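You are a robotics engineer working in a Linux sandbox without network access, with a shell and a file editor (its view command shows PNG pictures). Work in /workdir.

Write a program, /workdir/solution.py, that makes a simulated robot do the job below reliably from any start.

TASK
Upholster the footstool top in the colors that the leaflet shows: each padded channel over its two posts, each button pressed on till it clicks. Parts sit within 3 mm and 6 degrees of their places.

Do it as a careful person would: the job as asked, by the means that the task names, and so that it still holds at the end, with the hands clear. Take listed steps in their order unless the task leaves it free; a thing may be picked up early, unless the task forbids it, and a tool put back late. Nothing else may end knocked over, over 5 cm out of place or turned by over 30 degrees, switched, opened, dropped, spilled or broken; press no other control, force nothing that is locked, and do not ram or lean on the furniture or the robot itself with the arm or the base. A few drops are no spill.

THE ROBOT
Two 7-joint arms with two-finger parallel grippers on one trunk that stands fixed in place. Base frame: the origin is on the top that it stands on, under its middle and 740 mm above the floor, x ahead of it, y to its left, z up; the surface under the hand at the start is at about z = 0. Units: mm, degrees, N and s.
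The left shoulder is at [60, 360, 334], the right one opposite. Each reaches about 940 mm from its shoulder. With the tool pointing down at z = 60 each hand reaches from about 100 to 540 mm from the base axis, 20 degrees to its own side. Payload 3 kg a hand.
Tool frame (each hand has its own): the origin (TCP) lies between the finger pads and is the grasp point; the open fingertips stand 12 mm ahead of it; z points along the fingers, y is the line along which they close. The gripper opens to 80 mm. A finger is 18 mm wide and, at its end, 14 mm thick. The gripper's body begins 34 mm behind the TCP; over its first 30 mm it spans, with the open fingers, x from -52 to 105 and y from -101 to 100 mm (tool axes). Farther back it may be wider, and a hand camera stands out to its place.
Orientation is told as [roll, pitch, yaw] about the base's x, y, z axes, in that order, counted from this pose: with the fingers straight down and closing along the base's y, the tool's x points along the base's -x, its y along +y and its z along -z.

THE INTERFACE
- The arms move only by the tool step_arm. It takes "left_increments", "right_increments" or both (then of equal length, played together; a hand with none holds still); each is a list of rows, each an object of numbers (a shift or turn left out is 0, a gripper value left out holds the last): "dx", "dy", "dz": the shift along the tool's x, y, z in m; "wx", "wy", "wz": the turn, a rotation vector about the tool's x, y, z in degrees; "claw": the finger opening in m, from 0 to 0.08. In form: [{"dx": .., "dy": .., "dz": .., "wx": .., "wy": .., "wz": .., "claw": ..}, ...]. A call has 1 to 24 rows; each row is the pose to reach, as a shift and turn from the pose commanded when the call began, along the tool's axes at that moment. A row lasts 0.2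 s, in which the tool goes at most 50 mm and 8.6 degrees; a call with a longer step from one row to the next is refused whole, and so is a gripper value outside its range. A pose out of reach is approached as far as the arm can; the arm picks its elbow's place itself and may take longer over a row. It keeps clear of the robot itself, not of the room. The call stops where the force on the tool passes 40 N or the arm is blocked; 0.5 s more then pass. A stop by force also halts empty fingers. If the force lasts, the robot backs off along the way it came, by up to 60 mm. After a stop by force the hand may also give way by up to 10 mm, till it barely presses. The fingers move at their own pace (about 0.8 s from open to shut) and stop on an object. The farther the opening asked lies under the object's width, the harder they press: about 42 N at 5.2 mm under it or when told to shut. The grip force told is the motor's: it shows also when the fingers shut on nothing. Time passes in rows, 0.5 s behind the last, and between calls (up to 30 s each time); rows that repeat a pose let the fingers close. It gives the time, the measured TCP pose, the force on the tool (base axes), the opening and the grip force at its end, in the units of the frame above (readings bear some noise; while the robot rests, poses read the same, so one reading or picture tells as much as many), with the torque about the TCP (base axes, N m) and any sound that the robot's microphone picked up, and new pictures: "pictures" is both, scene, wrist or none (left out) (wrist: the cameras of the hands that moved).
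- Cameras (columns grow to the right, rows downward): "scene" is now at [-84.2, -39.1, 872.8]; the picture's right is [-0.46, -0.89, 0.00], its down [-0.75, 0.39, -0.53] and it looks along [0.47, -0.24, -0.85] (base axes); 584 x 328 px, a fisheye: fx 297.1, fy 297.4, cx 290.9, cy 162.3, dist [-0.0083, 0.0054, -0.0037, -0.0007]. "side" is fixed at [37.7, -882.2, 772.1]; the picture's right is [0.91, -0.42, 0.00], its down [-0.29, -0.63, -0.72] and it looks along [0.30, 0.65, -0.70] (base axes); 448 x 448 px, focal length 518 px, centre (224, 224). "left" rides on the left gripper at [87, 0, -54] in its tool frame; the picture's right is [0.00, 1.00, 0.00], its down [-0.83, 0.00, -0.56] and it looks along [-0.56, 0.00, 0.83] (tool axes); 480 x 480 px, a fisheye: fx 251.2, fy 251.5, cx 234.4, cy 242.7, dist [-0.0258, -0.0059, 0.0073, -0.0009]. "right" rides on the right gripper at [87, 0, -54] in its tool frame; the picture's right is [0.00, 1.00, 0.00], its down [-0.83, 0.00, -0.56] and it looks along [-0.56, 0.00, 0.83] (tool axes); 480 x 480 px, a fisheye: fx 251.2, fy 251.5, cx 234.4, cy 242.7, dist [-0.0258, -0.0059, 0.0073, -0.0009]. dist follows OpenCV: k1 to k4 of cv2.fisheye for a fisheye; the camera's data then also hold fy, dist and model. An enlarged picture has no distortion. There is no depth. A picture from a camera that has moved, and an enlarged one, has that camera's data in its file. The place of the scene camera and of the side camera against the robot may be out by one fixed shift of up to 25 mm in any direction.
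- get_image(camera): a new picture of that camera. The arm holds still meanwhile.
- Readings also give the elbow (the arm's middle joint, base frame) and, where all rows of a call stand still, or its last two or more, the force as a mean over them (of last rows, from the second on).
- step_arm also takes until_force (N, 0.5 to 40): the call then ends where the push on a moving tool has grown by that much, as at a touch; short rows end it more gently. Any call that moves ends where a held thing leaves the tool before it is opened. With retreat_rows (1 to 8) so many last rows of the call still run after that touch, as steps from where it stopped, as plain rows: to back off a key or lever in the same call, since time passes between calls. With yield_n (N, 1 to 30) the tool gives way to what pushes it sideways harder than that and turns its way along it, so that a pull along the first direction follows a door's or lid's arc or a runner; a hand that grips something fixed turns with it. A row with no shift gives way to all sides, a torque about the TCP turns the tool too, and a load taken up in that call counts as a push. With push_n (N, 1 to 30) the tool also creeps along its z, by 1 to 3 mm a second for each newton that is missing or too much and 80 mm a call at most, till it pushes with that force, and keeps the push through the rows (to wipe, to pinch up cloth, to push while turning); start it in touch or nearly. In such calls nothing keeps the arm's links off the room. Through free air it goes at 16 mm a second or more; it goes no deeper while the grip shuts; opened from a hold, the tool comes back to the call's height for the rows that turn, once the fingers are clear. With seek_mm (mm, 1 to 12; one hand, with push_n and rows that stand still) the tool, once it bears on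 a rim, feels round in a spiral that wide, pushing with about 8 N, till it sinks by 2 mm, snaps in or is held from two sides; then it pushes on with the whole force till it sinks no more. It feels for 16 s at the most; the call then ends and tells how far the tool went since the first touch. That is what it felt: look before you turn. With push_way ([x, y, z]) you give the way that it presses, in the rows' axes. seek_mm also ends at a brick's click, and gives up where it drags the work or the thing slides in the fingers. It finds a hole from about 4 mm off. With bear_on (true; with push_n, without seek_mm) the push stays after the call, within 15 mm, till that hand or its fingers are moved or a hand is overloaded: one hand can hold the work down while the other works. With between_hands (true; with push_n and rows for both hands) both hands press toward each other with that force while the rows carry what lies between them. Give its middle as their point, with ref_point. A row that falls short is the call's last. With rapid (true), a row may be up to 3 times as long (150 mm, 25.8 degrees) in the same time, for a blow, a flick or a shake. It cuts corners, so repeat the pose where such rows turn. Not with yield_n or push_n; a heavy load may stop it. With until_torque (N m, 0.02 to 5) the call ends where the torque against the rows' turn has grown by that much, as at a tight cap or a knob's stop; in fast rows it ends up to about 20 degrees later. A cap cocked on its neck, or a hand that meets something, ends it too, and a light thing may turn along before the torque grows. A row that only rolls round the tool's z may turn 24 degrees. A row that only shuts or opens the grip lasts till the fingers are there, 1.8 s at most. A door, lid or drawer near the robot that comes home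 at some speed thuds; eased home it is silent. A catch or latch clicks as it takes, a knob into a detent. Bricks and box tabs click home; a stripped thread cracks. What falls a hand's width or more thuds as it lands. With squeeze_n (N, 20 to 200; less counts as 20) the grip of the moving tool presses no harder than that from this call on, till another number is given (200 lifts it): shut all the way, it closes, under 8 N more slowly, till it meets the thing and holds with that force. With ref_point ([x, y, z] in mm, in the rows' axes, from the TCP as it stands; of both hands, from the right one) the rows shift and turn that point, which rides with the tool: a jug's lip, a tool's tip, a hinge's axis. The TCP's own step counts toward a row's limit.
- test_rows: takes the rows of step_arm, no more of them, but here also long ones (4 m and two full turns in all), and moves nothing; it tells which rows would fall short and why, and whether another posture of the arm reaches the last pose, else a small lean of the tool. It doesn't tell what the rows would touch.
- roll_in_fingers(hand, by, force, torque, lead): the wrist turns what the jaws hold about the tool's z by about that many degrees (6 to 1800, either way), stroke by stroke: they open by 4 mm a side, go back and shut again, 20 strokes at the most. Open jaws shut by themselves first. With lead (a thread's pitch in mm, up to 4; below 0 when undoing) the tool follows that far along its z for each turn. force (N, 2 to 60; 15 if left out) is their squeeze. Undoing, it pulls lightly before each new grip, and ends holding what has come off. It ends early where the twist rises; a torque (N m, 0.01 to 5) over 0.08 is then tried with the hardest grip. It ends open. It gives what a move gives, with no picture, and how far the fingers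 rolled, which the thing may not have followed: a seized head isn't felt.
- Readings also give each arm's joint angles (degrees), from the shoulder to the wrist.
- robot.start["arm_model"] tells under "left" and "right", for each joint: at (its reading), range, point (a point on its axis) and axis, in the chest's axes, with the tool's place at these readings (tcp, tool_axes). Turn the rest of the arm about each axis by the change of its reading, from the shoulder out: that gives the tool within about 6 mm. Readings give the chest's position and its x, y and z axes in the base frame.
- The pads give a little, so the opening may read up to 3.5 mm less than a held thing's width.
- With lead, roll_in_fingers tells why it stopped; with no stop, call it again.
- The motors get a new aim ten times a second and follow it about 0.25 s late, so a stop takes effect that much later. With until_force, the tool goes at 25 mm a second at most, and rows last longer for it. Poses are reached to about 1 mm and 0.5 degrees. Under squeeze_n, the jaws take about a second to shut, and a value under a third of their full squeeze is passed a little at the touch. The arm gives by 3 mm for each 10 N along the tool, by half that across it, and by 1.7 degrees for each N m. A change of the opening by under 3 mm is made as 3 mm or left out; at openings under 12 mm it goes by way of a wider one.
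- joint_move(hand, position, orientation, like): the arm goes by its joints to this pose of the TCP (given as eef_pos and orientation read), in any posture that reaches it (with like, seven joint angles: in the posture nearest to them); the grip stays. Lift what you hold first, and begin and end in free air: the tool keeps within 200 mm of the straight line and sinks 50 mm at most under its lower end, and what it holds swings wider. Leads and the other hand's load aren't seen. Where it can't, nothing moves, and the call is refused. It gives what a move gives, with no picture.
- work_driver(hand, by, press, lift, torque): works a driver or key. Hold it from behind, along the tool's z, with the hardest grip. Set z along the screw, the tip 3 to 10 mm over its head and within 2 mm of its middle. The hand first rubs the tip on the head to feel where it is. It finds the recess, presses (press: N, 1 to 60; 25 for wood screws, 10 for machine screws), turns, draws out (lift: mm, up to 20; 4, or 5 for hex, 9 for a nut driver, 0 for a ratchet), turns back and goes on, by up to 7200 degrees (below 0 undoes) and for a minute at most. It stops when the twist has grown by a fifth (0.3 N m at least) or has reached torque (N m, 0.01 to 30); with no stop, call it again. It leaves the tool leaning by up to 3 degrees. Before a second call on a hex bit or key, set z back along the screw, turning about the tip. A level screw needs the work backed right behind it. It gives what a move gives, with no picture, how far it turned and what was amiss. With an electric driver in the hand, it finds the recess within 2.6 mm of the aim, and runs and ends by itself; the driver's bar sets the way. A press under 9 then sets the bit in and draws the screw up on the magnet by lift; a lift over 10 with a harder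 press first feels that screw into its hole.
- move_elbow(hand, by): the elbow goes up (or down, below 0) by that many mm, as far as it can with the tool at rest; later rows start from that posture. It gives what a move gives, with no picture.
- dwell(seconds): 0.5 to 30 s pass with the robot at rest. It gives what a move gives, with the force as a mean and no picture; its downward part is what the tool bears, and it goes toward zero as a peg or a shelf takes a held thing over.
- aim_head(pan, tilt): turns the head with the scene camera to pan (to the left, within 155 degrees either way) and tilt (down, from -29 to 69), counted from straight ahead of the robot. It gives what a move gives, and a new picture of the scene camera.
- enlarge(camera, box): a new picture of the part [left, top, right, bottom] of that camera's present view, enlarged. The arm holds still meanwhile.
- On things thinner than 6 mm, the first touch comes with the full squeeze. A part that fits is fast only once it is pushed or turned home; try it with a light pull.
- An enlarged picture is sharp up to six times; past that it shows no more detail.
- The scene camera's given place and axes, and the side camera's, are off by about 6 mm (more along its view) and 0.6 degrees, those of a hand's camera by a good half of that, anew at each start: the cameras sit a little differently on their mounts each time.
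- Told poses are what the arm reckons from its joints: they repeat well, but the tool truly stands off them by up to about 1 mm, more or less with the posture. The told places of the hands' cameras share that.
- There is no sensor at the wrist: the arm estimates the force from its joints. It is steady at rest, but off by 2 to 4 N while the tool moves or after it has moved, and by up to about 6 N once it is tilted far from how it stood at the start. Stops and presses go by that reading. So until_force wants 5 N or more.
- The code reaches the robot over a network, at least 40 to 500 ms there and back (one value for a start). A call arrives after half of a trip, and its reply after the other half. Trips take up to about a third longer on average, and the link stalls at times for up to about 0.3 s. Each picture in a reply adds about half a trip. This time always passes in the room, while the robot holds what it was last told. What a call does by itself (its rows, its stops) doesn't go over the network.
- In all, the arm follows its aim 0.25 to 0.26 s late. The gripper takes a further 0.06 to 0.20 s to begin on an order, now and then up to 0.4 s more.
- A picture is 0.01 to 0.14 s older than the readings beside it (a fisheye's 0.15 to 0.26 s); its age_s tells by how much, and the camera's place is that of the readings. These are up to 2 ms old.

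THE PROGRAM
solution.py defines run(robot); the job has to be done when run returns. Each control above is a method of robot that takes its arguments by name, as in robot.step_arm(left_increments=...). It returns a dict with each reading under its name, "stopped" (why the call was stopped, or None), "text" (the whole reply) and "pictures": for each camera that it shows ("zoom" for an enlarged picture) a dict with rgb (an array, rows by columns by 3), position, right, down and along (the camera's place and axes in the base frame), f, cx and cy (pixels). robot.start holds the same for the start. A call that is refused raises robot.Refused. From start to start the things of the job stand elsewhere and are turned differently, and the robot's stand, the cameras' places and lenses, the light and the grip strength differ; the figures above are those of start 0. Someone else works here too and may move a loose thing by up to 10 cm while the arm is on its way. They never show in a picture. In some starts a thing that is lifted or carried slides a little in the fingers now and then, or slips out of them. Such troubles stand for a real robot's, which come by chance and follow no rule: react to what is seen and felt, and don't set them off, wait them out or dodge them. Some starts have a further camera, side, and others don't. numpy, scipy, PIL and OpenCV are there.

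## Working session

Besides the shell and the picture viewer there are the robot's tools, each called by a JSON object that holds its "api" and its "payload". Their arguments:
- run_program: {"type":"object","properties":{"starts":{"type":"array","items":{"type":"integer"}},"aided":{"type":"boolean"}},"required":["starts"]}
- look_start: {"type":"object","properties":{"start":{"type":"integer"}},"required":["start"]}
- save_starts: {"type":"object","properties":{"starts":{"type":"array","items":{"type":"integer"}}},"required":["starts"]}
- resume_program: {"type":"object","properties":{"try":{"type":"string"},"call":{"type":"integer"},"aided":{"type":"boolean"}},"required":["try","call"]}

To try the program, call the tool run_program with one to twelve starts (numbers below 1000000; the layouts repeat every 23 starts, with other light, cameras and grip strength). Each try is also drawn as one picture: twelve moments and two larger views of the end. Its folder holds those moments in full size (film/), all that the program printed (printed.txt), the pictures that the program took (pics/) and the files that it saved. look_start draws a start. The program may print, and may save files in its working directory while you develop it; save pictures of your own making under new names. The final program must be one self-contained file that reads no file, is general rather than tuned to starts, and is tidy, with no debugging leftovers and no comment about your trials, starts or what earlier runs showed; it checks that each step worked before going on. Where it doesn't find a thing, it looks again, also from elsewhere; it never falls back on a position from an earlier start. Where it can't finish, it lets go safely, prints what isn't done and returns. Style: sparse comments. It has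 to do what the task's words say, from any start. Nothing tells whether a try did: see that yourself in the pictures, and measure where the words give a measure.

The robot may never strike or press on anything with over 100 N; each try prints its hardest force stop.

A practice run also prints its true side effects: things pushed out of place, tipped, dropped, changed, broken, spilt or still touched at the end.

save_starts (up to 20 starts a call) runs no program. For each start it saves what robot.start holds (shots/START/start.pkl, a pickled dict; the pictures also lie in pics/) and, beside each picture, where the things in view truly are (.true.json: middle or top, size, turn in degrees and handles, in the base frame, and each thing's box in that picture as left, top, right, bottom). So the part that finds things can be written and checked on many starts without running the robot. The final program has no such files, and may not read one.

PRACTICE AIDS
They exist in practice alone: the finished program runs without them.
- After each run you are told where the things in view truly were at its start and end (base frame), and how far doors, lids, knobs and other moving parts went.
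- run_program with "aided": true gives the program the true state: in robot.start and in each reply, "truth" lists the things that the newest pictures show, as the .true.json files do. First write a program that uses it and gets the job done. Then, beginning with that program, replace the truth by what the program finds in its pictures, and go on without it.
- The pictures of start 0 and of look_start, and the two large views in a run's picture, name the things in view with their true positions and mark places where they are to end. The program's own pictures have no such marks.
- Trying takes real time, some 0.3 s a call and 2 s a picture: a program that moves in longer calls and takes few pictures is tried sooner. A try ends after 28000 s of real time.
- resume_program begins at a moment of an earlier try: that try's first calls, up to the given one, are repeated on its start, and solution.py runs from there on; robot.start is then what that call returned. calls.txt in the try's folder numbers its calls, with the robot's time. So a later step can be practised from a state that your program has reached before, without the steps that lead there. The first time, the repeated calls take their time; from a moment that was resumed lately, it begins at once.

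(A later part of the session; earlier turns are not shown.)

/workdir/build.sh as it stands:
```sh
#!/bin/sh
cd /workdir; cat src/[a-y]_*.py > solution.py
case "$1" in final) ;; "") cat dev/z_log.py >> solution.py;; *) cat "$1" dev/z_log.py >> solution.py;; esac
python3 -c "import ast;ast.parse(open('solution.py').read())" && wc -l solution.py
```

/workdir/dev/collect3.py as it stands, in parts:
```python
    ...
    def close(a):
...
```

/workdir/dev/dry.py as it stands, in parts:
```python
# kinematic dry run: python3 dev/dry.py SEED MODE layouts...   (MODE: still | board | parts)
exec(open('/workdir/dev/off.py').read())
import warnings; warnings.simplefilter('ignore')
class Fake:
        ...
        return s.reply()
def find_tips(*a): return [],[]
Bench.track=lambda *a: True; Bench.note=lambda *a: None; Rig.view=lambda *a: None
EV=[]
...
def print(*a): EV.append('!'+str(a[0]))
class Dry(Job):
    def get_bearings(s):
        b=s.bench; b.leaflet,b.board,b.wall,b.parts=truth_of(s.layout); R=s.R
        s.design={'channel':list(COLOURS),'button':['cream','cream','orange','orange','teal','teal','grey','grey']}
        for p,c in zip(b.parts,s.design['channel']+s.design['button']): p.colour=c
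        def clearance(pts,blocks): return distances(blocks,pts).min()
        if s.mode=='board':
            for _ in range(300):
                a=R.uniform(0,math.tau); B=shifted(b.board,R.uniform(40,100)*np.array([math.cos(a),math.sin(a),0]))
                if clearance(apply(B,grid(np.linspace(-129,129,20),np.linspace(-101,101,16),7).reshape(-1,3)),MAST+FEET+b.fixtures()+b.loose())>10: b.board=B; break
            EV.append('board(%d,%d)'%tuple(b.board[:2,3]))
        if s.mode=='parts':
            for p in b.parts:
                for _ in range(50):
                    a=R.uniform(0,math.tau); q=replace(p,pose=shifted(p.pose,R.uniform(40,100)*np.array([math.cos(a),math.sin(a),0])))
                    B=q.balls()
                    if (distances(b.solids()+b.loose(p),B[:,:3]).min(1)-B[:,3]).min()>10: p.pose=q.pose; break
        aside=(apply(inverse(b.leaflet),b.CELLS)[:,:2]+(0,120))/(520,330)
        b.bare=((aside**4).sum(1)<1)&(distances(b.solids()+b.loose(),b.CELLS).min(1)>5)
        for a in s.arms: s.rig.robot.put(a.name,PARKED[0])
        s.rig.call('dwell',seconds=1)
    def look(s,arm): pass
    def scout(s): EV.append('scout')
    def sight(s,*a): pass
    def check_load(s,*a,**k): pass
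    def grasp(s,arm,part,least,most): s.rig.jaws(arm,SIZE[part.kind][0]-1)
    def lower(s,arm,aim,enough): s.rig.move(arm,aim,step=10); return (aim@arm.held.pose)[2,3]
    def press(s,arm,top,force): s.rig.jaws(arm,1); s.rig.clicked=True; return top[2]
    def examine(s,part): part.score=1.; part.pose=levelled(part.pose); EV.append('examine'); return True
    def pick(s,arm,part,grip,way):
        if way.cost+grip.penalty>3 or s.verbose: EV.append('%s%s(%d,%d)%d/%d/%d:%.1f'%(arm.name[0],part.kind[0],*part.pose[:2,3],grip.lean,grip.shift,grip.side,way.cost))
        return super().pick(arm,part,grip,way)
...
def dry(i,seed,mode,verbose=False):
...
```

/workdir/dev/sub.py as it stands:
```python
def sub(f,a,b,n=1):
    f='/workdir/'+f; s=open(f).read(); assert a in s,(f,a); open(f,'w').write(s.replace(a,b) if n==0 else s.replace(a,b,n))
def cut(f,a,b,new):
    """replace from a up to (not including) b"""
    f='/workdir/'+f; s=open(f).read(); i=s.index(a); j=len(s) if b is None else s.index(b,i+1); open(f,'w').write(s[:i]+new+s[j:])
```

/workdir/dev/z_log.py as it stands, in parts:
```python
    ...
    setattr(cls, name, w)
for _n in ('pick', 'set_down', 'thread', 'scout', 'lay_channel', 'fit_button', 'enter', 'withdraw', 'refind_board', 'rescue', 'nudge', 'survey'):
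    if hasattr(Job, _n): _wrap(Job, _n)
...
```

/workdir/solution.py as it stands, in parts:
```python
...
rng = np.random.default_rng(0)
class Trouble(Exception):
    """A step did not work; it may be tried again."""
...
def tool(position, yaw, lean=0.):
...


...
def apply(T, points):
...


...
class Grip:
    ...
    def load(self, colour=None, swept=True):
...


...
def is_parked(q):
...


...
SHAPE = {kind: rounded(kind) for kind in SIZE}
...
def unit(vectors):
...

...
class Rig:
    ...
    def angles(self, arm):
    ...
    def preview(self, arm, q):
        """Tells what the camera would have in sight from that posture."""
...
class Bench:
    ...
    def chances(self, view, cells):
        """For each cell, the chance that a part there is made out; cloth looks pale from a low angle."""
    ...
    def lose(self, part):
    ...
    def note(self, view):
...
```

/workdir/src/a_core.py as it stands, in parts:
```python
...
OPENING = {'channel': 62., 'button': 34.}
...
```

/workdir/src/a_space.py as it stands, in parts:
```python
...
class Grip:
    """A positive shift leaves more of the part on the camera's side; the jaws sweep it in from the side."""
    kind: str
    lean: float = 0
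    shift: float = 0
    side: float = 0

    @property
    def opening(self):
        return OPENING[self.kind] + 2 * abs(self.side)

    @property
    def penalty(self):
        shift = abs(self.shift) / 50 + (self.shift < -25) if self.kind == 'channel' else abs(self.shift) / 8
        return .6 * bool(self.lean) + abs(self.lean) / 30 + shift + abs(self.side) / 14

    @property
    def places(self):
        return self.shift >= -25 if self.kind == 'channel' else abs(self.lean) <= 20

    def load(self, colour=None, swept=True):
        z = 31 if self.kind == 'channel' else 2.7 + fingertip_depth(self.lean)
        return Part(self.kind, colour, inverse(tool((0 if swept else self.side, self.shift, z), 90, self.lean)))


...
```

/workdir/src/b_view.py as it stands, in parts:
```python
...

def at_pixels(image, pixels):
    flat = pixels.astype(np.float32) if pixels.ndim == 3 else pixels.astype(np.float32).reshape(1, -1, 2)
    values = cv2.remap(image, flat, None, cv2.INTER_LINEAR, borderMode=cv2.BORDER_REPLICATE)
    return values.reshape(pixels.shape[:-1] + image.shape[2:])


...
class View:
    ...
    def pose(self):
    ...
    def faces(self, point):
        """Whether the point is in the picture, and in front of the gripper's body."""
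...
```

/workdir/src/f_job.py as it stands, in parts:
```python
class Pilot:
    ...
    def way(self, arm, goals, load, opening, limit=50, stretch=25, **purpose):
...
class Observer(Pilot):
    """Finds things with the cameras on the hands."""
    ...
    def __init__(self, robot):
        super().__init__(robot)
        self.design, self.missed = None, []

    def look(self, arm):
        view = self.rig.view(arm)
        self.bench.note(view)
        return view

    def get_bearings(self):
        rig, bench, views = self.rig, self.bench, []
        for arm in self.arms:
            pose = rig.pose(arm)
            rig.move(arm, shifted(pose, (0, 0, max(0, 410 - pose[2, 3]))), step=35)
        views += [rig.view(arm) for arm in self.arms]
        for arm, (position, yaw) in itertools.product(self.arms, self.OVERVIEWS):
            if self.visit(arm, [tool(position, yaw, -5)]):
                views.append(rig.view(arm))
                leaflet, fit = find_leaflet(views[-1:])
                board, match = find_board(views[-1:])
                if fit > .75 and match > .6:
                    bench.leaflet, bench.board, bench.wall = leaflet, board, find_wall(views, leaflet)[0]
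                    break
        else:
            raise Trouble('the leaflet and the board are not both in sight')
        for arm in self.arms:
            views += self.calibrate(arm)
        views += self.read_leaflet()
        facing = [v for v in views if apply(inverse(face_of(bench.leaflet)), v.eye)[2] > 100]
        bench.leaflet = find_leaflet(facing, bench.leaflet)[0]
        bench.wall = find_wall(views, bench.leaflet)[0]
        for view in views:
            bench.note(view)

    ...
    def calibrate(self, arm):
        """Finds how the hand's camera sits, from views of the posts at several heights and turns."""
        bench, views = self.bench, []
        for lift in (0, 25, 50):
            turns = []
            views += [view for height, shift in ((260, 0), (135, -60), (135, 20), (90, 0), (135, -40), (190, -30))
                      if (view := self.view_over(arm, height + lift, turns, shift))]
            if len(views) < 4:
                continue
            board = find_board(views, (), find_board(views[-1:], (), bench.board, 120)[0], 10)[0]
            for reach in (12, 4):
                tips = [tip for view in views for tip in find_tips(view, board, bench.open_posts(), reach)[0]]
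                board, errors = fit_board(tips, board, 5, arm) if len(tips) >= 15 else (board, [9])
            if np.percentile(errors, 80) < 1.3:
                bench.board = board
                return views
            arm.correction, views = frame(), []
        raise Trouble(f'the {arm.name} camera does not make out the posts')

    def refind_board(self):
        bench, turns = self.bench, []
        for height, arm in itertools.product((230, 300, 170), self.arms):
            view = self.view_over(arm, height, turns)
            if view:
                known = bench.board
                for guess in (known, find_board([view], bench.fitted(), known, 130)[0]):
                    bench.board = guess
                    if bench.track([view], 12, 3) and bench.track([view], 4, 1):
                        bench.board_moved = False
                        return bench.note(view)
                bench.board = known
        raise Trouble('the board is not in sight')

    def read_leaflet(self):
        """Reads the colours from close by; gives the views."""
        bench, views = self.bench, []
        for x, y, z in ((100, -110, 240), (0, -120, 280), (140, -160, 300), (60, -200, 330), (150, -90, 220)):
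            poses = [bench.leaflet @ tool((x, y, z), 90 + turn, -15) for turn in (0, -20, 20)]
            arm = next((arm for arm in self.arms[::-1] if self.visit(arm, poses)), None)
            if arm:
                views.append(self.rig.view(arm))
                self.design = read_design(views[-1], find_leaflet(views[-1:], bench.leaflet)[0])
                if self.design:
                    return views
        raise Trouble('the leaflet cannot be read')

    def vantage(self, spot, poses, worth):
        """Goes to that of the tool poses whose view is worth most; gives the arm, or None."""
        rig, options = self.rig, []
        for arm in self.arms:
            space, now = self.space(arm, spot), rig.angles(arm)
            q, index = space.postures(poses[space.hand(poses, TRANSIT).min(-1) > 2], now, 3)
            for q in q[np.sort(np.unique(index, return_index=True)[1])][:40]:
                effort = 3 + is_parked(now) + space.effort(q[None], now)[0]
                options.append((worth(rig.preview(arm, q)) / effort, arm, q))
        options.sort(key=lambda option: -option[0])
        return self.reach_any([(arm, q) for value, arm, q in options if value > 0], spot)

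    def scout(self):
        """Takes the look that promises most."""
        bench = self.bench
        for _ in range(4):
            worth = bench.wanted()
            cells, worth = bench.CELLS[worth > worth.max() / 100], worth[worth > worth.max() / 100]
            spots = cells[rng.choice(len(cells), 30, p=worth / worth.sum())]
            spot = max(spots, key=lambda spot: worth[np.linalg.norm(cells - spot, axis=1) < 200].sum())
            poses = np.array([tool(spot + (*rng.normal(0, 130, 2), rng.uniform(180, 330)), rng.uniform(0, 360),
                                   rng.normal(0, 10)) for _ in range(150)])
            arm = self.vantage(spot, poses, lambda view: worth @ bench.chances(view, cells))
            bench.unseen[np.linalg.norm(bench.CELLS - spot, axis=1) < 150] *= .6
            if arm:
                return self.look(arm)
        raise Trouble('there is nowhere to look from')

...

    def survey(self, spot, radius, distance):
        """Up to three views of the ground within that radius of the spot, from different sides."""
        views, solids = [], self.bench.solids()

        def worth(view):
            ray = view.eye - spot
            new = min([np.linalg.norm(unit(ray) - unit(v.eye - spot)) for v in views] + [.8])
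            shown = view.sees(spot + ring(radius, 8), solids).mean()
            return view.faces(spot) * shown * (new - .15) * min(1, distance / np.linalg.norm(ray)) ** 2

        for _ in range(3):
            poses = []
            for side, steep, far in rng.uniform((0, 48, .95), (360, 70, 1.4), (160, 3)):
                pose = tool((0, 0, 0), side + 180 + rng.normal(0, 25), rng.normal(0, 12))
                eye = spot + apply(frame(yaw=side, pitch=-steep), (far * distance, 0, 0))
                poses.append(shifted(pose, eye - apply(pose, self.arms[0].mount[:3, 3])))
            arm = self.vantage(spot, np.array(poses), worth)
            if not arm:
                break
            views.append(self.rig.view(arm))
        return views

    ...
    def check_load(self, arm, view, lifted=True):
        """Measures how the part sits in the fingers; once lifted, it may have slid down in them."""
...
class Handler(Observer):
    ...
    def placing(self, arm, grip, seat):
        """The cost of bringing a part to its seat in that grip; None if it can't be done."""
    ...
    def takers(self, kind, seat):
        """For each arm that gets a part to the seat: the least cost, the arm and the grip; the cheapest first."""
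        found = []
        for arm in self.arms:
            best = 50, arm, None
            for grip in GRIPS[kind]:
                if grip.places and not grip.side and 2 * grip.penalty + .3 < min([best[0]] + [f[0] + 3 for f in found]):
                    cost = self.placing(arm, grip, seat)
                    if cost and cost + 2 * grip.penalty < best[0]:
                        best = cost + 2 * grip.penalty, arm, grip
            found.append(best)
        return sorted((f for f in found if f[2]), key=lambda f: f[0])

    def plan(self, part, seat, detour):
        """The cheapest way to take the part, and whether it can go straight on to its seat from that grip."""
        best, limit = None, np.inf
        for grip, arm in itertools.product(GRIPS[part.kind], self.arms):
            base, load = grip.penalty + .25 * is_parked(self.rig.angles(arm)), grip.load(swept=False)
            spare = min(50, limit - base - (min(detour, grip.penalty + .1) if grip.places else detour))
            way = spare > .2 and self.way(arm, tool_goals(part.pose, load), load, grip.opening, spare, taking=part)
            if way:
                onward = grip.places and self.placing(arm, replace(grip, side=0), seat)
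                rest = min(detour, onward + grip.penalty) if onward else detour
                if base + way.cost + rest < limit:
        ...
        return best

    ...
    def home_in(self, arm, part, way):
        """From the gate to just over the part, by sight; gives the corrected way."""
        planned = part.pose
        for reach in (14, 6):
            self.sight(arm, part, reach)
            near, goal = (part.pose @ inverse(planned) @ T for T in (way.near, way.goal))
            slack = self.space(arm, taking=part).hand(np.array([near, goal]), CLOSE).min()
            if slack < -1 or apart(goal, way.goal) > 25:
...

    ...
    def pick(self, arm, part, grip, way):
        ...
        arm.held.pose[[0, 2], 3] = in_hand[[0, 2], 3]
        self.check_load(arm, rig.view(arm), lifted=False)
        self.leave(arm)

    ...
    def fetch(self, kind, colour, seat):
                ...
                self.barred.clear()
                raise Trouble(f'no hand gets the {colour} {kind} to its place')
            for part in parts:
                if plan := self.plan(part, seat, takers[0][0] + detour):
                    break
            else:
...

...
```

```bash
cd /workdir && cp solution.py solution_final_A.py && rm -rf src_bak5 && cp -r src src_bak5 && python3 - <<'E'
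exec(open('dev/sub.py').read())
f='src/f_job.py'
sub(f,"""        self.design, self.missed = None, []

    def look(self, arm):
        view = self.rig.view(arm)
        self.bench.note(view)
        return view
""","""        self.design, self.missed = None, []
        self.sighted = [arm for arm in self.arms if not overexposed(arm.picture)] or self.arms

    def look(self, arm):
        if arm in self.sighted:
            view = self.rig.view(arm)
            self.bench.note(view)
            return view
""")
sub(f,"""        views += [rig.view(arm) for arm in self.arms]
        for arm, (position, yaw) in itertools.product(self.arms, self.OVERVIEWS):""","""        views += [rig.view(arm) for arm in self.sighted]
        for arm, (position, yaw) in itertools.product(self.sighted, self.OVERVIEWS):""")
sub(f,"""        for arm in self.arms:
            views += self.calibrate(arm)
        views += self.read_leaflet()
""","""        close = {}
        for arm in 2 * self.sighted:
            close[arm] = close.get(arm) or self.calibrate(arm)
        if not any(close.values()):
            raise Trouble('no camera makes out the posts')
        self.sighted = [arm for arm in close if close[arm]]
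        views = sum(close.values(), [view for view in views if view.arm in self.sighted]) + self.read_leaflet()
""")
sub(f,'''from views of the posts at several heights and turns."""''','''from views of the posts at several heights and turns; gives those views."""''')
sub(f,"""        raise Trouble(f'the {arm.name} camera does not make out the posts')
""","""        return []
""")
sub(f,"itertools.product((230, 300, 170), self.arms)","itertools.product((230, 300, 170), self.sighted)")
sub(f,"for arm in self.arms[::-1] if self.visit","for arm in self.sighted[::-1] if self.visit")
sub(f,"""        rig, options = self.rig, []
        for arm in self.arms:
            space, now""","""        rig, options = self.rig, []
        for arm in self.sighted:
            space, now""")
sub(f,"""            poses = np.array([tool(spot + (*rng.normal(0, 130, 2), rng.uniform(180, 330)), rng.uniform(0, 360),
                                   rng.normal(0, 10)) for _ in range(150)])
            arm = self.vantage(spot, poses, lambda view: worth @ bench.chances(view, cells))
""","""            arm = self.vantage(spot, self.lookouts(spot), lambda view: worth @ bench.chances(view, cells))
""")
sub(f,'''    def scout(self):
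''','''    def lookouts(self, spot):
        """Poses of the tool over the spot, or as near to it as a camera gets."""
        ray = min(((spot - arm.points[0]) * (1, 1, 0) for arm in self.sighted), key=np.linalg.norm)
        centre = spot - unit(ray) * max(0, np.linalg.norm(ray) - 720)
        return np.array([tool(centre + (*rng.normal(0, 130, 2), rng.uniform(180, 330)), rng.uniform(0, 360),
                              rng.normal(0, 10)) for _ in range(150)])

    def scout(self):
''')
sub(f,'''    def survey(self, spot, radius, distance):
''','''    def watch(self, part):
        """Corrects the part's pose from above, for a hand that may have to take it unseen."""
        bench, rim, spot = self.bench, apply(part.pose, SHAPE[part.kind][::9]), part.pose[:3, 3]
        arm = self.vantage(spot, self.lookouts(spot), lambda view: view.faces(spot) * bench.chances(view, rim).min()
                           / np.linalg.norm(view.eye - spot) ** 3)
        if arm:
            known, part.score = part.score, 0
            self.look(arm)
            if not part.score:
                part.score = known
                bench.lose(part)
                raise Trouble(f'the {part} is not where it was')
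            part.score = max(part.score, known)
        return part

    def survey(self, spot, radius, distance):
''')
sub(f,"""        found = []
        for arm in self.arms:
            best = 50, arm, None""","""        found = []
        for arm in self.sighted:
            best = 50, arm, None""")
sub(f,"""            base, load = grip.penalty + .25 * is_parked(self.rig.angles(arm)), grip.load(swept=False)
            spare = min(50, limit - base - (min(detour, grip.penalty + .1) if grip.places else detour))
""","""            blind, load = arm not in self.sighted, grip.load(swept=False)
            base, places = grip.penalty + .25 * is_parked(self.rig.angles(arm)) + 8 * blind, grip.places and not blind
            spare = min(50, limit - base - (min(detour, grip.penalty + .1) if places else detour))
""")
sub(f,"onward = grip.places and self.placing(arm, replace","onward = places and self.placing(arm, replace")
sub(f,'''gives the corrected way."""
        planned = part.pose
''','''gives the corrected way."""
        if arm not in self.sighted:
            return way
        planned = part.pose
''')
sub(f,"""        self.check_load(arm, rig.view(arm), lifted=False)
""","""        if arm in self.sighted:
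            self.check_load(arm, rig.view(arm), lifted=False)
""")
sub(f,"""                raise Trouble(f'no hand gets the {colour} {kind} to its place')
""","""                raise Trouble(f'no hand gets the {colour} {kind} to its place')
            if self.sighted != self.arms:
                parts = [self.watch(parts[0])]
""")
sub('src/b_view.py','''def at_pixels(image, pixels):''','''def overexposed(picture):
    return (picture['rgb'].max(-1) > 250).mean() > .3


def at_pixels(image, pixels):''')
sub('dev/dry.py',"""        s.design={'channel'""","""        s.sighted=[a for a in s.arms if a.name!=os.environ.get('BLIND')]
        s.design={'channel'""")
sub('dev/dry.py',"import warnings;","import os,warnings;")
sub('dev/dry.py',"    def look(s,arm): pass\n","""    def look(s,arm):
        for p in s.bench.parts:
            if not p.score:
                p.score=1.; d=np.linalg.norm(s.rig.preview(arm,s.rig.angles(arm)).eye-p.pose[:3,3]); s.seen=True
                if d>330: EV.append('far%d'%d)
    def watch(s,part):
        s.seen=False; super().watch(part)
        if not s.seen: EV.append('UNSEEN(%d,%d)'%tuple(part.pose[:2,3]))
        return part
""")
E
export OMP_NUM_THREADS=1 OPENBLAS_NUM_THREADS=1
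grep -n "^OPENING\|^SIZE\|^PARKED\|^FEET\|^MAST" -A1 src/*.py; python3 - <<'E'
import glob,pickle
print(max((((pickle.load(open(f,'rb'))['pictures'][h]['rgb'].max(-1)>250).mean(),f,h) for f in glob.glob('/workdir/shots/*/start.pkl') for h in('left','right') if '313' not in f)))
print((pickle.load(open('/workdir/shots/313/start.pkl','rb'))['pictures']['right']['rgb'].max(-1)>250).mean())
E
(BLIND=right timeout 540 python3 dev/dry.py 0 still 14 0 1 2 3 4 5 6 7 8 9 10 > /tmp/dr.txt 2>&1 & BLIND=left timeout 540 python3 dev/dry.py 0 still 14 0 1 2 3 4 5 6 7 8 9 10 > /tmp/dl.txt 2>&1; wait); cut -c1-600 /tmp/dr.txt; echo; cut -c1-600 /tmp/dl.txt
```

```text
src/a_core.py:21:SIZE = {'channel': np.array([54., 170., 32.]), 'button': np.array([26., 26., 14.])}
src/a_core.py-22-EYELET_CENTRES = np.array([(0, y, 29.1) for y in EYELETS])
--
src/a_core.py:24:OPENING = {'channel': 62., 'button': 34.}
src/a_core.py-25-TURNS = {'channel': (0, 180), 'button': range(0, 360, 6)}
--
src/a_core.py:50:PARKED = np.radians([(azimuth, -12, 0, 100, 0, 88, -60) for azimuth in (-70, -125, -25, -158)])
src/a_core.py-51-
--
src/a_core.py:156:MAST = [block(frame(), *shape) for shape in (
src/a_core.py-157-    ((0, 0, 20), (104, 104, 60), 52), ((0, 0, 65), (76, 76, 40), 20), ((-27, 0, 97), (186, 60, 26), 6),
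--
src/a_core.py:160:FEET = [block(frame((0, y, 0)), *shape) for shape in (
src/a_core.py-161-    ((60, 0, 70), (132, 132, 140), 66), ((0, 0, 45), (170, 140, 90), 40), ((60, 0, 10), (146, 146, 60), 73),
(np.float64(0.02837673611111111), '/workdir/shots/6/start.pkl', 'left')
0.8465451388888889
14 OK   41s 316 calls lb(334,277)-20/0/-22:2.4 down lb(6,213)-20/0/0:2.4 down lb(419,-425)20/4/22:0.8 far335 down
0 OK   77s 400 calls down far361 far373 down nudge(169,-335) lb(186,-372)-28/-4/-12:2.0 down far425 down down
1 OK   49s 306 calls far355 down lb(470,-427)40/4/12:1.7 down far344 down
2 OK   29s 297 calls far390 down far343 lb(266,334)10/0/0:2.3 lb(50,208)-10/-4/0:2.2 down lb(679,-76)0/0/-22:2.6
3 OK   53s 335 calls lb(0,213)-20/0/0:2.2 lb(264,315)0/4/0:2.9 down down far330 down
4 OK   48s 334 calls far395 down scout scout scout scout !there is no room to lay the grey channel down DOWN examine far351 down lb(192,309)50/0/0:1.7 down far360 down
5 OK   50s 355 calls far436 down lb(135,263)50/4/12:2.1 down far402 down down lb(44,-239)50/4/-22:2.3 down
6 OK   29s 325 calls lc(82,195)40/45/0:1.7 down lb(4,84)-20/0/0:2.2 lb(-53,226)40/0/0:1.2 down lb(226,340)0/0/-12:6.7 down lb(640,-14)0/0/-22:2.6
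7 OK   21s 284 calls lb(-59,54)50/0/12:2.1 down down
8 OK   47s 365 calls lc(99,-74)0/60/0:2.7 down scout scout scout scout !there is no room to lay the grey channel down DOWN examine down scout scout scout scout !there is no room to lay the grey channel down DOWN examine down lb(260,307)-20/0/0:2.1 far404 down down
9 OK   58s 364 calls down UNSEEN(606,-433) down UNSEEN(366,-601) down down down

14 OK   50s 262 calls rb(334,277)-10/4/-22:5.7 down rb(6,213)-20/0/0:2.1
0 OK   33s 274 calls far377 nudge(169,-335) far342 rb(186,-372)-20/-4/-22:2.3
1 OK   10s 239 calls 
2 OK   13s 247 calls 
3 OK   21s 247 calls rb(0,213)-20/0/0:1.9
4 OK   15s 242 calls 
5 OK   22s 277 calls rb(135,263)-28/-4/22:1.4 down rb(44,-239)50/4/-12:2.5 down
6 OK   133s 323 calls rc(82,195)40/60/0:5.3 down !the right arm finds no clear route DOWN examine rb(4,84)-20/0/0:2.1 far429 rb(-53,226)-28/-4/0:2.5 down far336 rb(226,340)0/0/0:3.6
7 OK   25s 265 calls rb(-59,54)50/0/12:1.8 down
8 OK   27s 263 calls rc(99,-74)0/60/0:2.3
9 OK   12s 241 calls 
10 FAIL [('channel', 3), ('button', 0), ('button', 1), ('button', 2), ('button', 3), ('button', 4), ('button', 5), ('button', 6), ('button', 7)] 2s 55 calls !no hand gets the orange channel to its place !no hand gets the orange channel to its place !no hand gets the orange channel to its place !no hand gets the orange channel to its place
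```

```bash
cd /workdir && python3 - <<'E'
exec(open('dev/sub.py').read())
f='src/f_job.py'
sub('src/a_space.py',"""    side: float = 0

    @property
    def opening(self):
        return OPENING[self.kind] + 2 * abs(self.side)
""","""    side: float = 0
    slack: float = 0

    @property
    def opening(self):
        return min(80, OPENING[self.kind] + 2 * abs(self.side) + self.slack)
""")
sub(f,"""            blind, load = arm not in self.sighted, grip.load(swept=False)
""","""            blind, load = arm not in self.sighted, grip.load(swept=False)
            grip = replace(grip, slack=12 * blind)
""")
E
cat > dev/p_blind.py <<'E'

_oi = Observer.__init__
def _oi2(self, robot):
    _oi(self, robot)
    if len(self.sighted) == 2:
        k = int(robot.start['pictures']['left']['rgb'].sum()) % 2
        self.sighted = [self.arms[k]]
    print('sighted', self.sighted[0].name)
Observer.__init__ = _oi2
E
sed -i "s/'nudge', 'survey'):/'nudge', 'survey'):/" dev/z_log.py
grep -q "'watch'" dev/z_log.py || sed -i "s/^_wrap(Job, 'sight', .*/&\n_wrap(Job, 'watch', lambda s, a, r: _f(r) + _near(s, r))/" dev/z_log.py
./build.sh dev/p_blind.py; cat dev/tr.sh
```

```text
2446 solution.py
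#!/bin/sh
# tr.sh RUN FROM TO [pattern]
awk -v a=$2 -v b=$3 '$1>=a && $1<=b' /workdir/runs/$1*/trace.txt | grep -E "${4:-.}" | cut -c1-${W:-190}
```

{"api": "run_program", "payload": {"starts": [313,400,401,403], "aided": true}}

```text
start 313: the program ran to its end; ended at 840 s after 576 calls; force stops 1, the hardest at 40 N; side effects: none; picture: runs/040_start313/film.png
truly, at the start (base frame, mm): footstool board middle [309.0, -102.0, 25.0], turned -42.0 degrees; padded channel middle [175.0, 16.0, 16.0], turned -45.0 degrees; padded channel middle [135.0, 81.0, 16.0], turned -44.0 degrees; padded channel middle [274.0, -383.0, 16.0], turned -91.0 degrees; padded channel middle [650.0, -239.0, 16.0], turned -132.0 degrees; covered button middle [54.0, 144.0, 7.0], turned -96.0 degrees; covered button middle [334.0, 277.0, 7.0], turned -158.0 degrees; covered button middle [203.0, 187.0, 7.0], turned -4.0 degrees; covered button middle [6.0, 213.0, 7.0], turned -78.0 degrees; covered button middle [557.0, -353.0, 7.0], turned -65.0 degrees; covered button middle [419.0, -425.0, 7.0], turned 76.0 degrees; covered button middle [445.0, -355.0, 7.0], turned -169.0 degrees; covered button middle [589.0, -443.0, 7.0], turned -173.0 degrees; leaflet middle [475.0, 51.0, 133.0], turned -45.0 degrees; wiring chart middle [644.0, 220.0, 195.0], turned 135.0 degrees
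truly, at the end (base frame, mm): footstool board middle [310.0, -102.0, 25.0], turned -41.0 degrees; padded channel middle [246.0, -45.0, 30.0], turned -41.0 degrees; padded channel middle [288.0, -83.0, 30.0], turned -42.0 degrees; padded channel middle [330.0, -120.0, 30.0], turned -42.0 degrees; padded channel middle [372.0, -159.0, 30.0], turned -41.0 degrees; covered button middle [218.0, -78.0, 50.0], turned 65.0 degrees; covered button middle [273.0, -15.0, 50.0], turned -39.0 degrees; covered button middle [260.0, -115.0, 50.0], turned -145.0 degrees; covered button middle [316.0, -52.0, 50.0], turned 108.0 degrees; covered button middle [358.0, -90.0, 50.0], turned -71.0 degrees; covered button middle [302.0, -152.0, 50.0], turned -167.0 degrees; covered button middle [345.0, -190.0, 50.0], turned -170.0 degrees; covered button middle [400.0, -127.0, 50.0], turned -171.0 degrees
#0 sighted left
#514 the grey button has shifted in the fingers
#571 The footstool top is upholstered.
views 119 cpu 105 MB 383

start 400: the program ran to its end; ended at 553 s after 417 calls; force stops 1, the hardest at 40 N; side effects: none; picture: runs/040_start400/film.png
truly, at the start (base frame, mm): footstool board middle [345.0, -153.0, 25.0], turned -94.0 degrees; padded channel middle [306.0, 61.0, 16.0], turned -81.0 degrees; padded channel middle [530.0, 156.0, 16.0], turned -85.0 degrees; padded channel middle [258.0, -454.0, 16.0], turned -110.0 degrees; padded channel middle [339.0, -344.0, 16.0], turned -95.0 degrees; covered button middle [185.0, 187.0, 7.0], turned 34.0 degrees; covered button middle [392.0, 147.0, 7.0], turned -135.0 degrees; covered button middle [402.0, 243.0, 7.0], turned 52.0 degrees; covered button middle [120.0, -113.0, 7.0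], turned 141.0 degrees; covered button middle [606.0, -433.0, 7.0], turned 93.0 degrees; covered button middle [366.0, -601.0, 7.0], turned -38.0 degrees; covered button middle [389.0, -458.0, 7.0], turned -107.0 degrees; covered button middle [542.0, -499.0, 7.0], turned -121.0 degrees; leaflet middle [571.0, -164.0, 133.0], turned -90.0 degrees; wiring chart middle [811.0, -150.0, 195.0], turned 90.0 degrees
truly, at the end (base frame, mm): footstool board middle [344.0, -153.0, 25.0], turned -94.0 degrees; padded channel middle [350.0, -67.0, 30.0], turned -94.0 degrees; padded channel middle [345.0, -124.0, 30.0], turned -94.0 degrees; padded channel middle [342.0, -180.0, 30.0], turned -94.0 degrees; padded channel middle [338.0, -236.0, 30.0], turned -94.0 degrees; covered button middle [308.0, -65.0, 50.0], turned -4.0 degrees; covered button middle [391.0, -70.0, 50.0], turned -150.0 degrees; covered button middle [304.0, -121.0, 50.0], turned 30.0 degrees; covered button middle [388.0, -127.0, 50.0], turned -18.0 degrees; covered button middle [384.0, -183.0, 50.0], turned 138.0 degrees; covered button middle [300.0, -178.0, 50.0], turned 139.0 degrees; covered button middle [380.0, -240.0, 50.0], turned -66.0 degrees; covered button middle [296.0, -234.0, 50.0], turned 41.0 degrees
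#0 sighted right
#412 The footstool top is upholstered.
views 92 cpu 72 MB 348

start 401: the program ran to its end; ended at 845 s after 534 calls; force stops 0; side effects: none; picture: runs/040_start401/film.png
truly, at the start (base frame, mm): footstool board middle [221.0, -160.0, 25.0], turned -133.0 degrees; padded channel middle [207.0, 52.0, 16.0], turned -48.0 degrees; padded channel middle [133.0, 136.0, 16.0], turned -41.0 degrees; padded channel middle [577.0, -349.0, 16.0], turned 51.0 degrees; padded channel middle [383.0, -223.0, 16.0], turned -46.0 degrees; covered button middle [187.0, 316.0, 7.0], turned 91.0 degrees; covered button middle [49.0, 203.0, 7.0], turned -127.0 degrees; covered button middle [290.0, 253.0, 7.0], turned 121.0 degrees; covered button middle [320.0, 21.0, 7.0], turned 151.0 degrees; covered button middle [436.0, -86.0, 7.0], turned 164.0 degrees; covered button middle [675.0, -206.0, 7.0], turned -81.0 degrees; covered button middle [746.0, -274.0, 7.0], turned 93.0 degrees; covered button middle [390.0, -487.0, 7.0], turned 61.0 degrees; leaflet middle [510.0, 86.0, 133.0], turned -45.0 degrees; wiring chart middle [680.0, 256.0, 195.0], turned 135.0 degrees
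truly, at the end (base frame, mm): footstool board middle [221.0, -160.0, 25.0], turned -133.0 degrees; padded channel middle [278.0, -97.0, 30.0], turned -133.0 degrees; padded channel middle [241.0, -139.0, 30.0], turned -133.0 degrees; padded channel middle [201.0, -179.0, 30.0], turned 47.0 degrees; padded channel middle [163.0, -220.0, 30.0], turned 47.0 degrees; covered button middle [310.0, -126.0, 50.0], turned 162.0 degrees; covered button middle [248.0, -68.0, 50.0], turned 68.0 degrees; covered button middle [271.0, -167.0, 50.0], turned -42.0 degrees; covered button middle [210.0, -110.0, 50.0], turned 132.0 degrees; covered button middle [171.0, -151.0, 50.0], turned 139.0 degrees; covered button middle [232.0, -208.0, 50.0], turned -112.0 degrees; covered button middle [133.0, -192.0, 50.0], turned 111.0 degrees; covered button middle [194.0, -250.0, 50.0], turned 50.0 degrees
#0 sighted left
#529 The footstool top is upholstered.
views 105 cpu 101 MB 359

start 403: the program ran to its end; ended at 838 s after 522 calls; force stops 0; side effects: none; picture: runs/040_start403/film.png
truly, at the start (base frame, mm): footstool board middle [325.0, -81.0, 25.0], turned -45.0 degrees; padded channel middle [195.0, 58.0, 16.0], turned -45.0 degrees; padded channel middle [95.0, 114.0, 16.0], turned -43.0 degrees; padded channel middle [480.0, -457.0, 16.0], turned 129.0 degrees; padded channel middle [485.0, -270.0, 16.0], turned -64.0 degrees; covered button middle [311.0, 243.0, 7.0], turned 75.0 degrees; covered button middle [185.0, -186.0, 7.0], turned 0.0 degrees; covered button middle [21.0, 163.0, 7.0], turned 132.0 degrees; covered button middle [90.0, 211.0, 7.0], turned 87.0 degrees; covered button middle [321.0, -288.0, 7.0], turned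 133.0 degrees; covered button middle [698.0, -266.0, 7.0], turned -109.0 degrees; covered button middle [625.0, -291.0, 7.0], turned -13.0 degrees; covered button middle [653.0, -218.0, 7.0], turned 112.0 degrees; leaflet middle [518.0, 41.0, 133.0], turned -43.0 degrees; wiring chart middle [680.0, 256.0, 195.0], turned 135.0 degrees
truly, at the end (base frame, mm): footstool board middle [325.0, -81.0, 25.0], turned -45.0 degrees; padded channel middle [265.0, -21.0, 30.0], turned -45.0 degrees; padded channel middle [304.0, -62.0, 30.0], turned 135.0 degrees; padded channel middle [344.0, -102.0, 30.0], turned 135.0 degrees; padded channel middle [383.0, -142.0, 30.0], turned -45.0 degrees; covered button middle [294.0, 9.0, 50.0], turned 3.0 degrees; covered button middle [235.0, -50.0, 50.0], turned 8.0 degrees; covered button middle [274.0, -91.0, 50.0], turned -49.0 degrees; covered button middle [334.0, -31.0, 50.0], turned -105.0 degrees; covered button middle [314.0, -131.0, 50.0], turned 139.0 degrees; covered button middle [374.0, -72.0, 50.0], turned -80.0 degrees; covered button middle [414.0, -112.0, 50.0], turned -131.0 degrees; covered button middle [354.0, -171.0, 50.0], turned 93.0 degrees
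#0 sighted left
#517 The footstool top is upholstered.
views 99 cpu 93 MB 361
```

View /workdir/runs/040_start313/film.png

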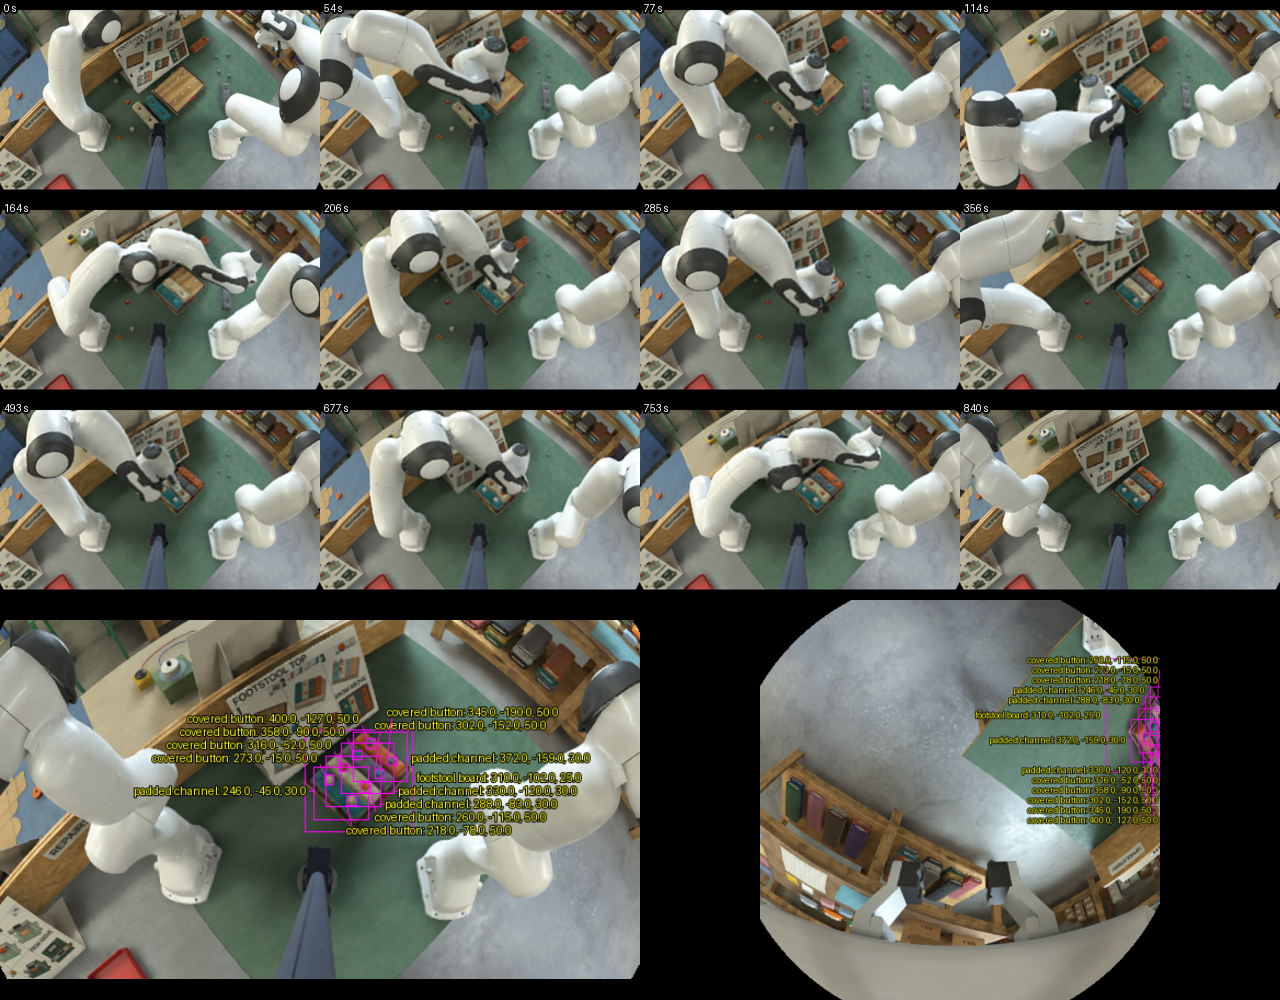

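```bash
cd /workdir; for r in 313 401 403 400; do echo == $r; grep -E "watch ->|pick (left|right)|PRINT|40 N|force on the tool passed" runs/040_start$r/trace.txt | cut -c1-130 | grep -E "watch ->|PRINT|pick" | awk '{$2="";print}' | cut -c1-110 | grep -B1 -E "pick right|PRINT" | head -24; done; grep -n "  !" runs/040_start313/trace.txt runs/040_start400/trace.txt | grep -v "grown\|click\|snap" | cut -c1-220 | head
```

```text
== 313
0  PRINT sighted left
--
473  watch -> grey button(589.9 -443.4 0.0 y78.9 t0.0)2.43err [0.9, -0.4, -0.0] true tilt 0
473  pick right grey button(589.9 -443.4 0.0 y78.9 t0.0)2.43 grip0/0/0 way0.1(589.9 -443.4 14.7 y48.9 t0.0)[0.
--
499  pick left grey button(450.0 -330.6 0.0 y170.8 t0.0)1.06 grip0/0/0 way0.3(450.0 -330.6 14.7 y176.8 t0.0)[0
514  PRINT the grey button has shifted in the fingers
--
543  pick left grey button(391.5 -300.5 0.0 y34.6 t0.0)2.00 grip0/0/0 way0.0(391.5 -300.5 14.7 y-25.4 t0.0)[0.
571  PRINT The footstool top is upholstered.
== 401
0  PRINT sighted left
--
416  watch -> grey button(746.1 -275.0 0.0 y170.9 t0.0)2.97err [0.1, -1.0, 0.0] true tilt 0
416  pick right grey button(746.1 -275.0 0.0 y170.9 t0.0)2.97 grip0/0/0 way0.1(746.1 -275.0 14.7 y68.9 t0.0)[0
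--
472  watch -> grey button(390.3 -487.4 0.0 y5.1 t0.0)0.98err [0.3, -0.4, -0.0] true tilt 0
472  pick right grey button(390.3 -487.4 0.0 y5.1 t0.0)0.98 grip0/0/0 way0.2(390.3 -487.4 14.7 y35.1 t0.0)[0.0
--
498  pick left grey button(390.7 -359.2 0.0 y40.5 t0.0)1.19 grip0/0/0 way0.2(390.7 -359.2 14.7 y-133.5 t0.0)[0
529  PRINT The footstool top is upholstered.
== 403
0  PRINT sighted left
--
86  watch -> grey channel(480.1 -457.5 0.0 y129.9 t0.0)0.74err [0.1, -0.5, -0.0] true tilt 0
86  pick right grey channel(480.1 -457.5 0.0 y129.9 t0.0)0.74 grip0/0/0 way0.2(480.1 -457.5 31.0 y39.9 t0.0)[0
--
375  watch -> teal button(698.4 -266.1 0.0 y86.8 t0.0)1.06err [0.4, -0.1, 0.0] true tilt 0
375  pick right teal button(698.4 -266.1 0.0 y86.8 t0.0)1.06 grip0/0/0 way0.2(698.4 -266.1 14.7 y68.8 t0.0)[0.
--
490  pick left grey button(420.6 -269.6 0.0 y107.8 t0.0)1.39 grip0/0/0 way0.0(420.6 -269.6 14.7 y-12.2 t0.0)[0
517  PRINT The footstool top is upholstered.
== 400
0  PRINT sighted right
34  watch -> teal channel(306.7 60.2 0.0 y99.0 t0.0)1.13err [0.7, -0.8, 0.0] true tilt 0
34  pick right teal channel(306.7 60.2 0.0 y99.0 t0.0)1.13 grip0/0/0 way0.0(306.7 60.2 31.0 y9.0 t0.0)[0.0, 0.
59  watch -> cream channel(530.8 154.3 0.0 y95.9 t0.0)1.51err [0.8, -1.7, 0.0] true tilt 0
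59  pick right cream channel(530.8 154.3 0.0 y95.9 t0.0)1.51 grip0/0/0 way2.1(530.8 154.3 31.0 y5.9 t0.0)[0.0,
84  watch -> grey channel(256.7 -453.9 0.0 y69.5 t0.0)1.03err [-1.3, 0.1, -0.0] true tilt 0
84  pick right grey channel(256.7 -453.9 0.0 y69.5 t0.0)1.03 grip-10/0/0 way2.3(256.7 -453.9 31.0 y159.5 t10.0
113  watch -> orange channel(337.5 -343.4 0.0 y84.7 t0.0)0.83err [-1.5, 0.6, 0.0] true tilt 0
113  pick right orange channel(337.5 -343.4 0.0 y84.7 t0.0)0.83 grip0/60/0 way0.4(397.3 -348.9 31.0 y-5.3 t0.0
138  watch -> cream button(185.6 185.7 0.0 y124.1 t0.0)1.37err [0.6, -1.3, -0.0] true tilt 0
138  pick right cream button(185.6 185.7 0.0 y124.1 t0.0)1.37 grip0/0/0 way0.0(185.6 185.7 14.7 y76.1 t0.0)[0.
176  watch -> cream button(391.7 145.9 0.0 y162.4 t0.0)1.28err [-0.3, -1.1, 0.0] true tilt 0
176  pick right cream button(391.7 145.9 0.0 y162.4 t0.0)1.28 grip0/0/0 way0.0(391.7 145.9 14.7 y-23.6 t0.0)[0
220  watch -> orange button(403.5 241.1 0.0 y90.7 t0.0)1.74err [1.5, -1.9, 0.0] true tilt 0
220  pick right orange button(403.5 241.1 0.0 y90.7 t0.0)1.74 grip0/0/0 way0.0(403.5 241.1 14.7 y90.7 t0.0)[0.
249  watch -> orange button(120.9 -114.2 0.0 y131.7 t0.0)1.40err [0.9, -1.2, 0.0] true tilt 0
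249  pick right orange button(120.9 -114.2 0.0 y131.7 t0.0)1.40 grip0/0/0 way1.1(120.9 -114.2 14.7 y143.7 t0.0
280  watch -> teal button(365.2 -601.5 0.0 y60.2 t0.0)1.66err [-0.8, -0.5, 0.0] true tilt 0
280  pick right teal button(365.2 -601.5 0.0 y60.2 t0.0)1.66 grip0/0/0 way0.0(365.2 -601.5 14.7 y-29.8 t0.0)[0
312  watch -> teal button(603.6 -433.4 0.0 y54.4 t0.0)1.14err [-2.4, -0.4, -0.0] true tilt 0
312  pick right teal button(603.6 -433.4 0.0 y54.4 t0.0)1.14 grip0/0/0 way2.1(603.6 -433.4 14.7 y-5.6 t0.0)[0.
353  watch -> grey button(541.1 -499.0 0.0 y19.8 t0.0)2.11err [-0.9, 0.0, 0.0] true tilt 0
353  pick right grey button(541.1 -499.0 0.0 y19.8 t0.0)2.11 grip0/0/0 way0.0(541.1 -499.0 14.7 y109.8 t0.0)[0
385  watch -> grey button(388.2 -459.8 0.0 y104.0 t0.0)1.40err [-0.8, -1.8, 0.0] true tilt 0
runs/040_start313/trace.txt:34:  51   79.4       ! step_arm stopped in row 9 (left hand): the force on the tool changed by as much None [243.9, -46.9, 70.0] [2.0, -0.0, 4.0]
runs/040_start313/trace.txt:35:  52   80.7       ! step_arm stopped in row 4 (left hand): the force on the tool changed by as much None [243.8, -46.7, 69.9] [1.0, 1.0, 3.0]
runs/040_start313/trace.txt:40:  56   85.6       ! step_arm stopped in row 6 (left hand): the force on the tool changed by as much None [243.2, -47.7, 76.2] [0.0, 2.0, 4.0]
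runs/040_start313/trace.txt:41:  57   86.9       ! step_arm stopped in row 4 (left hand): the force on the tool changed by as much None [243.2, -47.4, 75.7] [0.0, 1.0, -2.0]
runs/040_start313/trace.txt:42:  58   88.6       ! step_arm stopped in row 5 (left hand): the force on the tool changed by as much None [243.0, -47.6, 70.7] [2.0, -0.0, 3.0]
runs/040_start313/trace.txt:43:  59   90.1       ! step_arm stopped in row 5 (left hand): the force on the tool changed by as much None [243.5, -47.5, 70.2] [1.0, -0.0, 4.0]
runs/040_start313/trace.txt:48:  63   95.7       ! step_arm stopped in row 9 (left hand): the force on the tool changed by as much None [245.3, -45.6, 70.0] [1.0, -1.0, 2.0]
runs/040_start313/trace.txt:49:  64   97.0       ! step_arm stopped in row 4 (left hand): the force on the tool changed by as much None [244.8, -45.4, 69.5] [-2.0, -1.0, 0.0]
runs/040_start313/trace.txt:74:  89  132.8       ! step_arm stopped in row 13 (left hand): the force on the tool changed by as muc None [287.4, -82.7, 59.3] [0.0, 0.0, 6.0]
runs/040_start313/trace.txt:103: 131  205.8       ! step_arm stopped in row 13 (left hand): the force on the tool changed by as muc None [345.3, -101.6, 58.1] [0.0, -2.0, 3.0]
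```

```bash
cd /workdir && for r in 040_start313 040_start400; do grep -n "  !" runs/$r/trace.txt | grep -v "changed by as m" | cut -c1-220; done; for r in 038_start311 038_start314 037_start305; do echo $r; grep -i "force\|stop" runs/$r/calls.txt | head -5; done; dev/tr.sh 040_start313 44 68
```

```text
357: 437  644.8       ! step_arm stopped in row 1 (left hand): the force on the tool passed its limit a None [357.1, -89.2, 58.9] [-1.0, -1.0, 3.0]
220: 241  329.1       ! step_arm None pop [304.2, -121.1, 59.2] [-1.0, -1.0, 0.0]
222: 245  334.0      ! step_arm stopped in row 8 (right hand): the force on the tool passed its limit  snap [304.1, -121.6, 69.2] [-1.0, -1.0, 0.0]
038_start311
038_start314
037_start305
  47   72.3   view 13 (244.4 -45.5 119.7 y-131.4 t0.0)
  47   72.3   check_load -> teal channel(-0.2 0.4 30.3 y90.2 t0.0)1.00
  47   72.3   track -> True(308.3 -102.3 0.1 y-41.1 t0.0)
  49   75.0   view 14 (244.3 -45.9 88.0 y-130.9 t0.0)
  49   75.0   check_load -> teal channel(-0.1 0.5 30.2 y90.0 t0.0)1.00
  49   75.0   track -> True(308.3 -102.1 0.2 y-41.0 t0.0)
  51   79.4       ! step_arm stopped in row 9 (left hand): the force on the tool changed by as much None [243.9, -46.9, 70.0] [2.0, -0.0, 4.0]
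  52   80.7       ! step_arm stopped in row 4 (left hand): the force on the tool changed by as much None [243.8, -46.7, 69.9] [1.0, 1.0, 3.0]
  52   80.7   lower -> (244.1 -47.1 39.7 y139.1 t0.0)
  54   82.1   view 15 (244.5 -45.3 88.5 y-130.9 t0.0)
  54   82.1   check_load -> teal channel(-0.1 0.5 30.2 y90.0 t0.1)1.00
  54   82.1   track -> True(308.4 -102.2 0.1 y-41.1 t0.0)
  56   85.6       ! step_arm stopped in row 6 (left hand): the force on the tool changed by as much None [243.2, -47.7, 76.2] [0.0, 2.0, 4.0]
  57   86.9       ! step_arm stopped in row 4 (left hand): the force on the tool changed by as much None [243.2, -47.4, 75.7] [0.0, 1.0, -2.0]
  58   88.6       ! step_arm stopped in row 5 (left hand): the force on the tool changed by as much None [243.0, -47.6, 70.7] [2.0, -0.0, 3.0]
  59   90.1       ! step_arm stopped in row 5 (left hand): the force on the tool changed by as much None [243.5, -47.5, 70.2] [1.0, -0.0, 4.0]
  59   90.1   lower -> (243.8 -47.8 40.0 y139.1 t0.1)
  61   91.5   view 16 (242.5 -47.3 88.4 y-131.4 t0.4)
  61   91.5   check_load -> teal channel(0.0 0.5 30.1 y90.0 t0.1)1.00
  61   91.5   track -> True(307.8 -102.2 0.0 y-41.1 t0.0)
  63   95.7       ! step_arm stopped in row 9 (left hand): the force on the tool changed by as much None [245.3, -45.6, 70.0] [1.0, -1.0, 2.0]
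  64   97.0       ! step_arm stopped in row 4 (left hand): the force on the tool changed by as much None [244.8, -45.4, 69.5] [-2.0, -1.0, 0.0]
  65   99.8   lower -> (245.8 -45.5 14.1 y138.8 t0.2)
  66  100.8   release -> teal channel(245.8 -45.5 14.1 y138.8 t0.2)1.00
  68  102.6  view 17 (244.8 -44.3 113.8 y-131.2 t0.4)
  68  102.6  track -> True(308.5 -101.9 -0.1 y-41.5 t0.0)
  68  102.6 lay_channel 1
  68  102.6  watch cream channel(134.3 81.6 0.0 y136.3 t0.0)1.09
```

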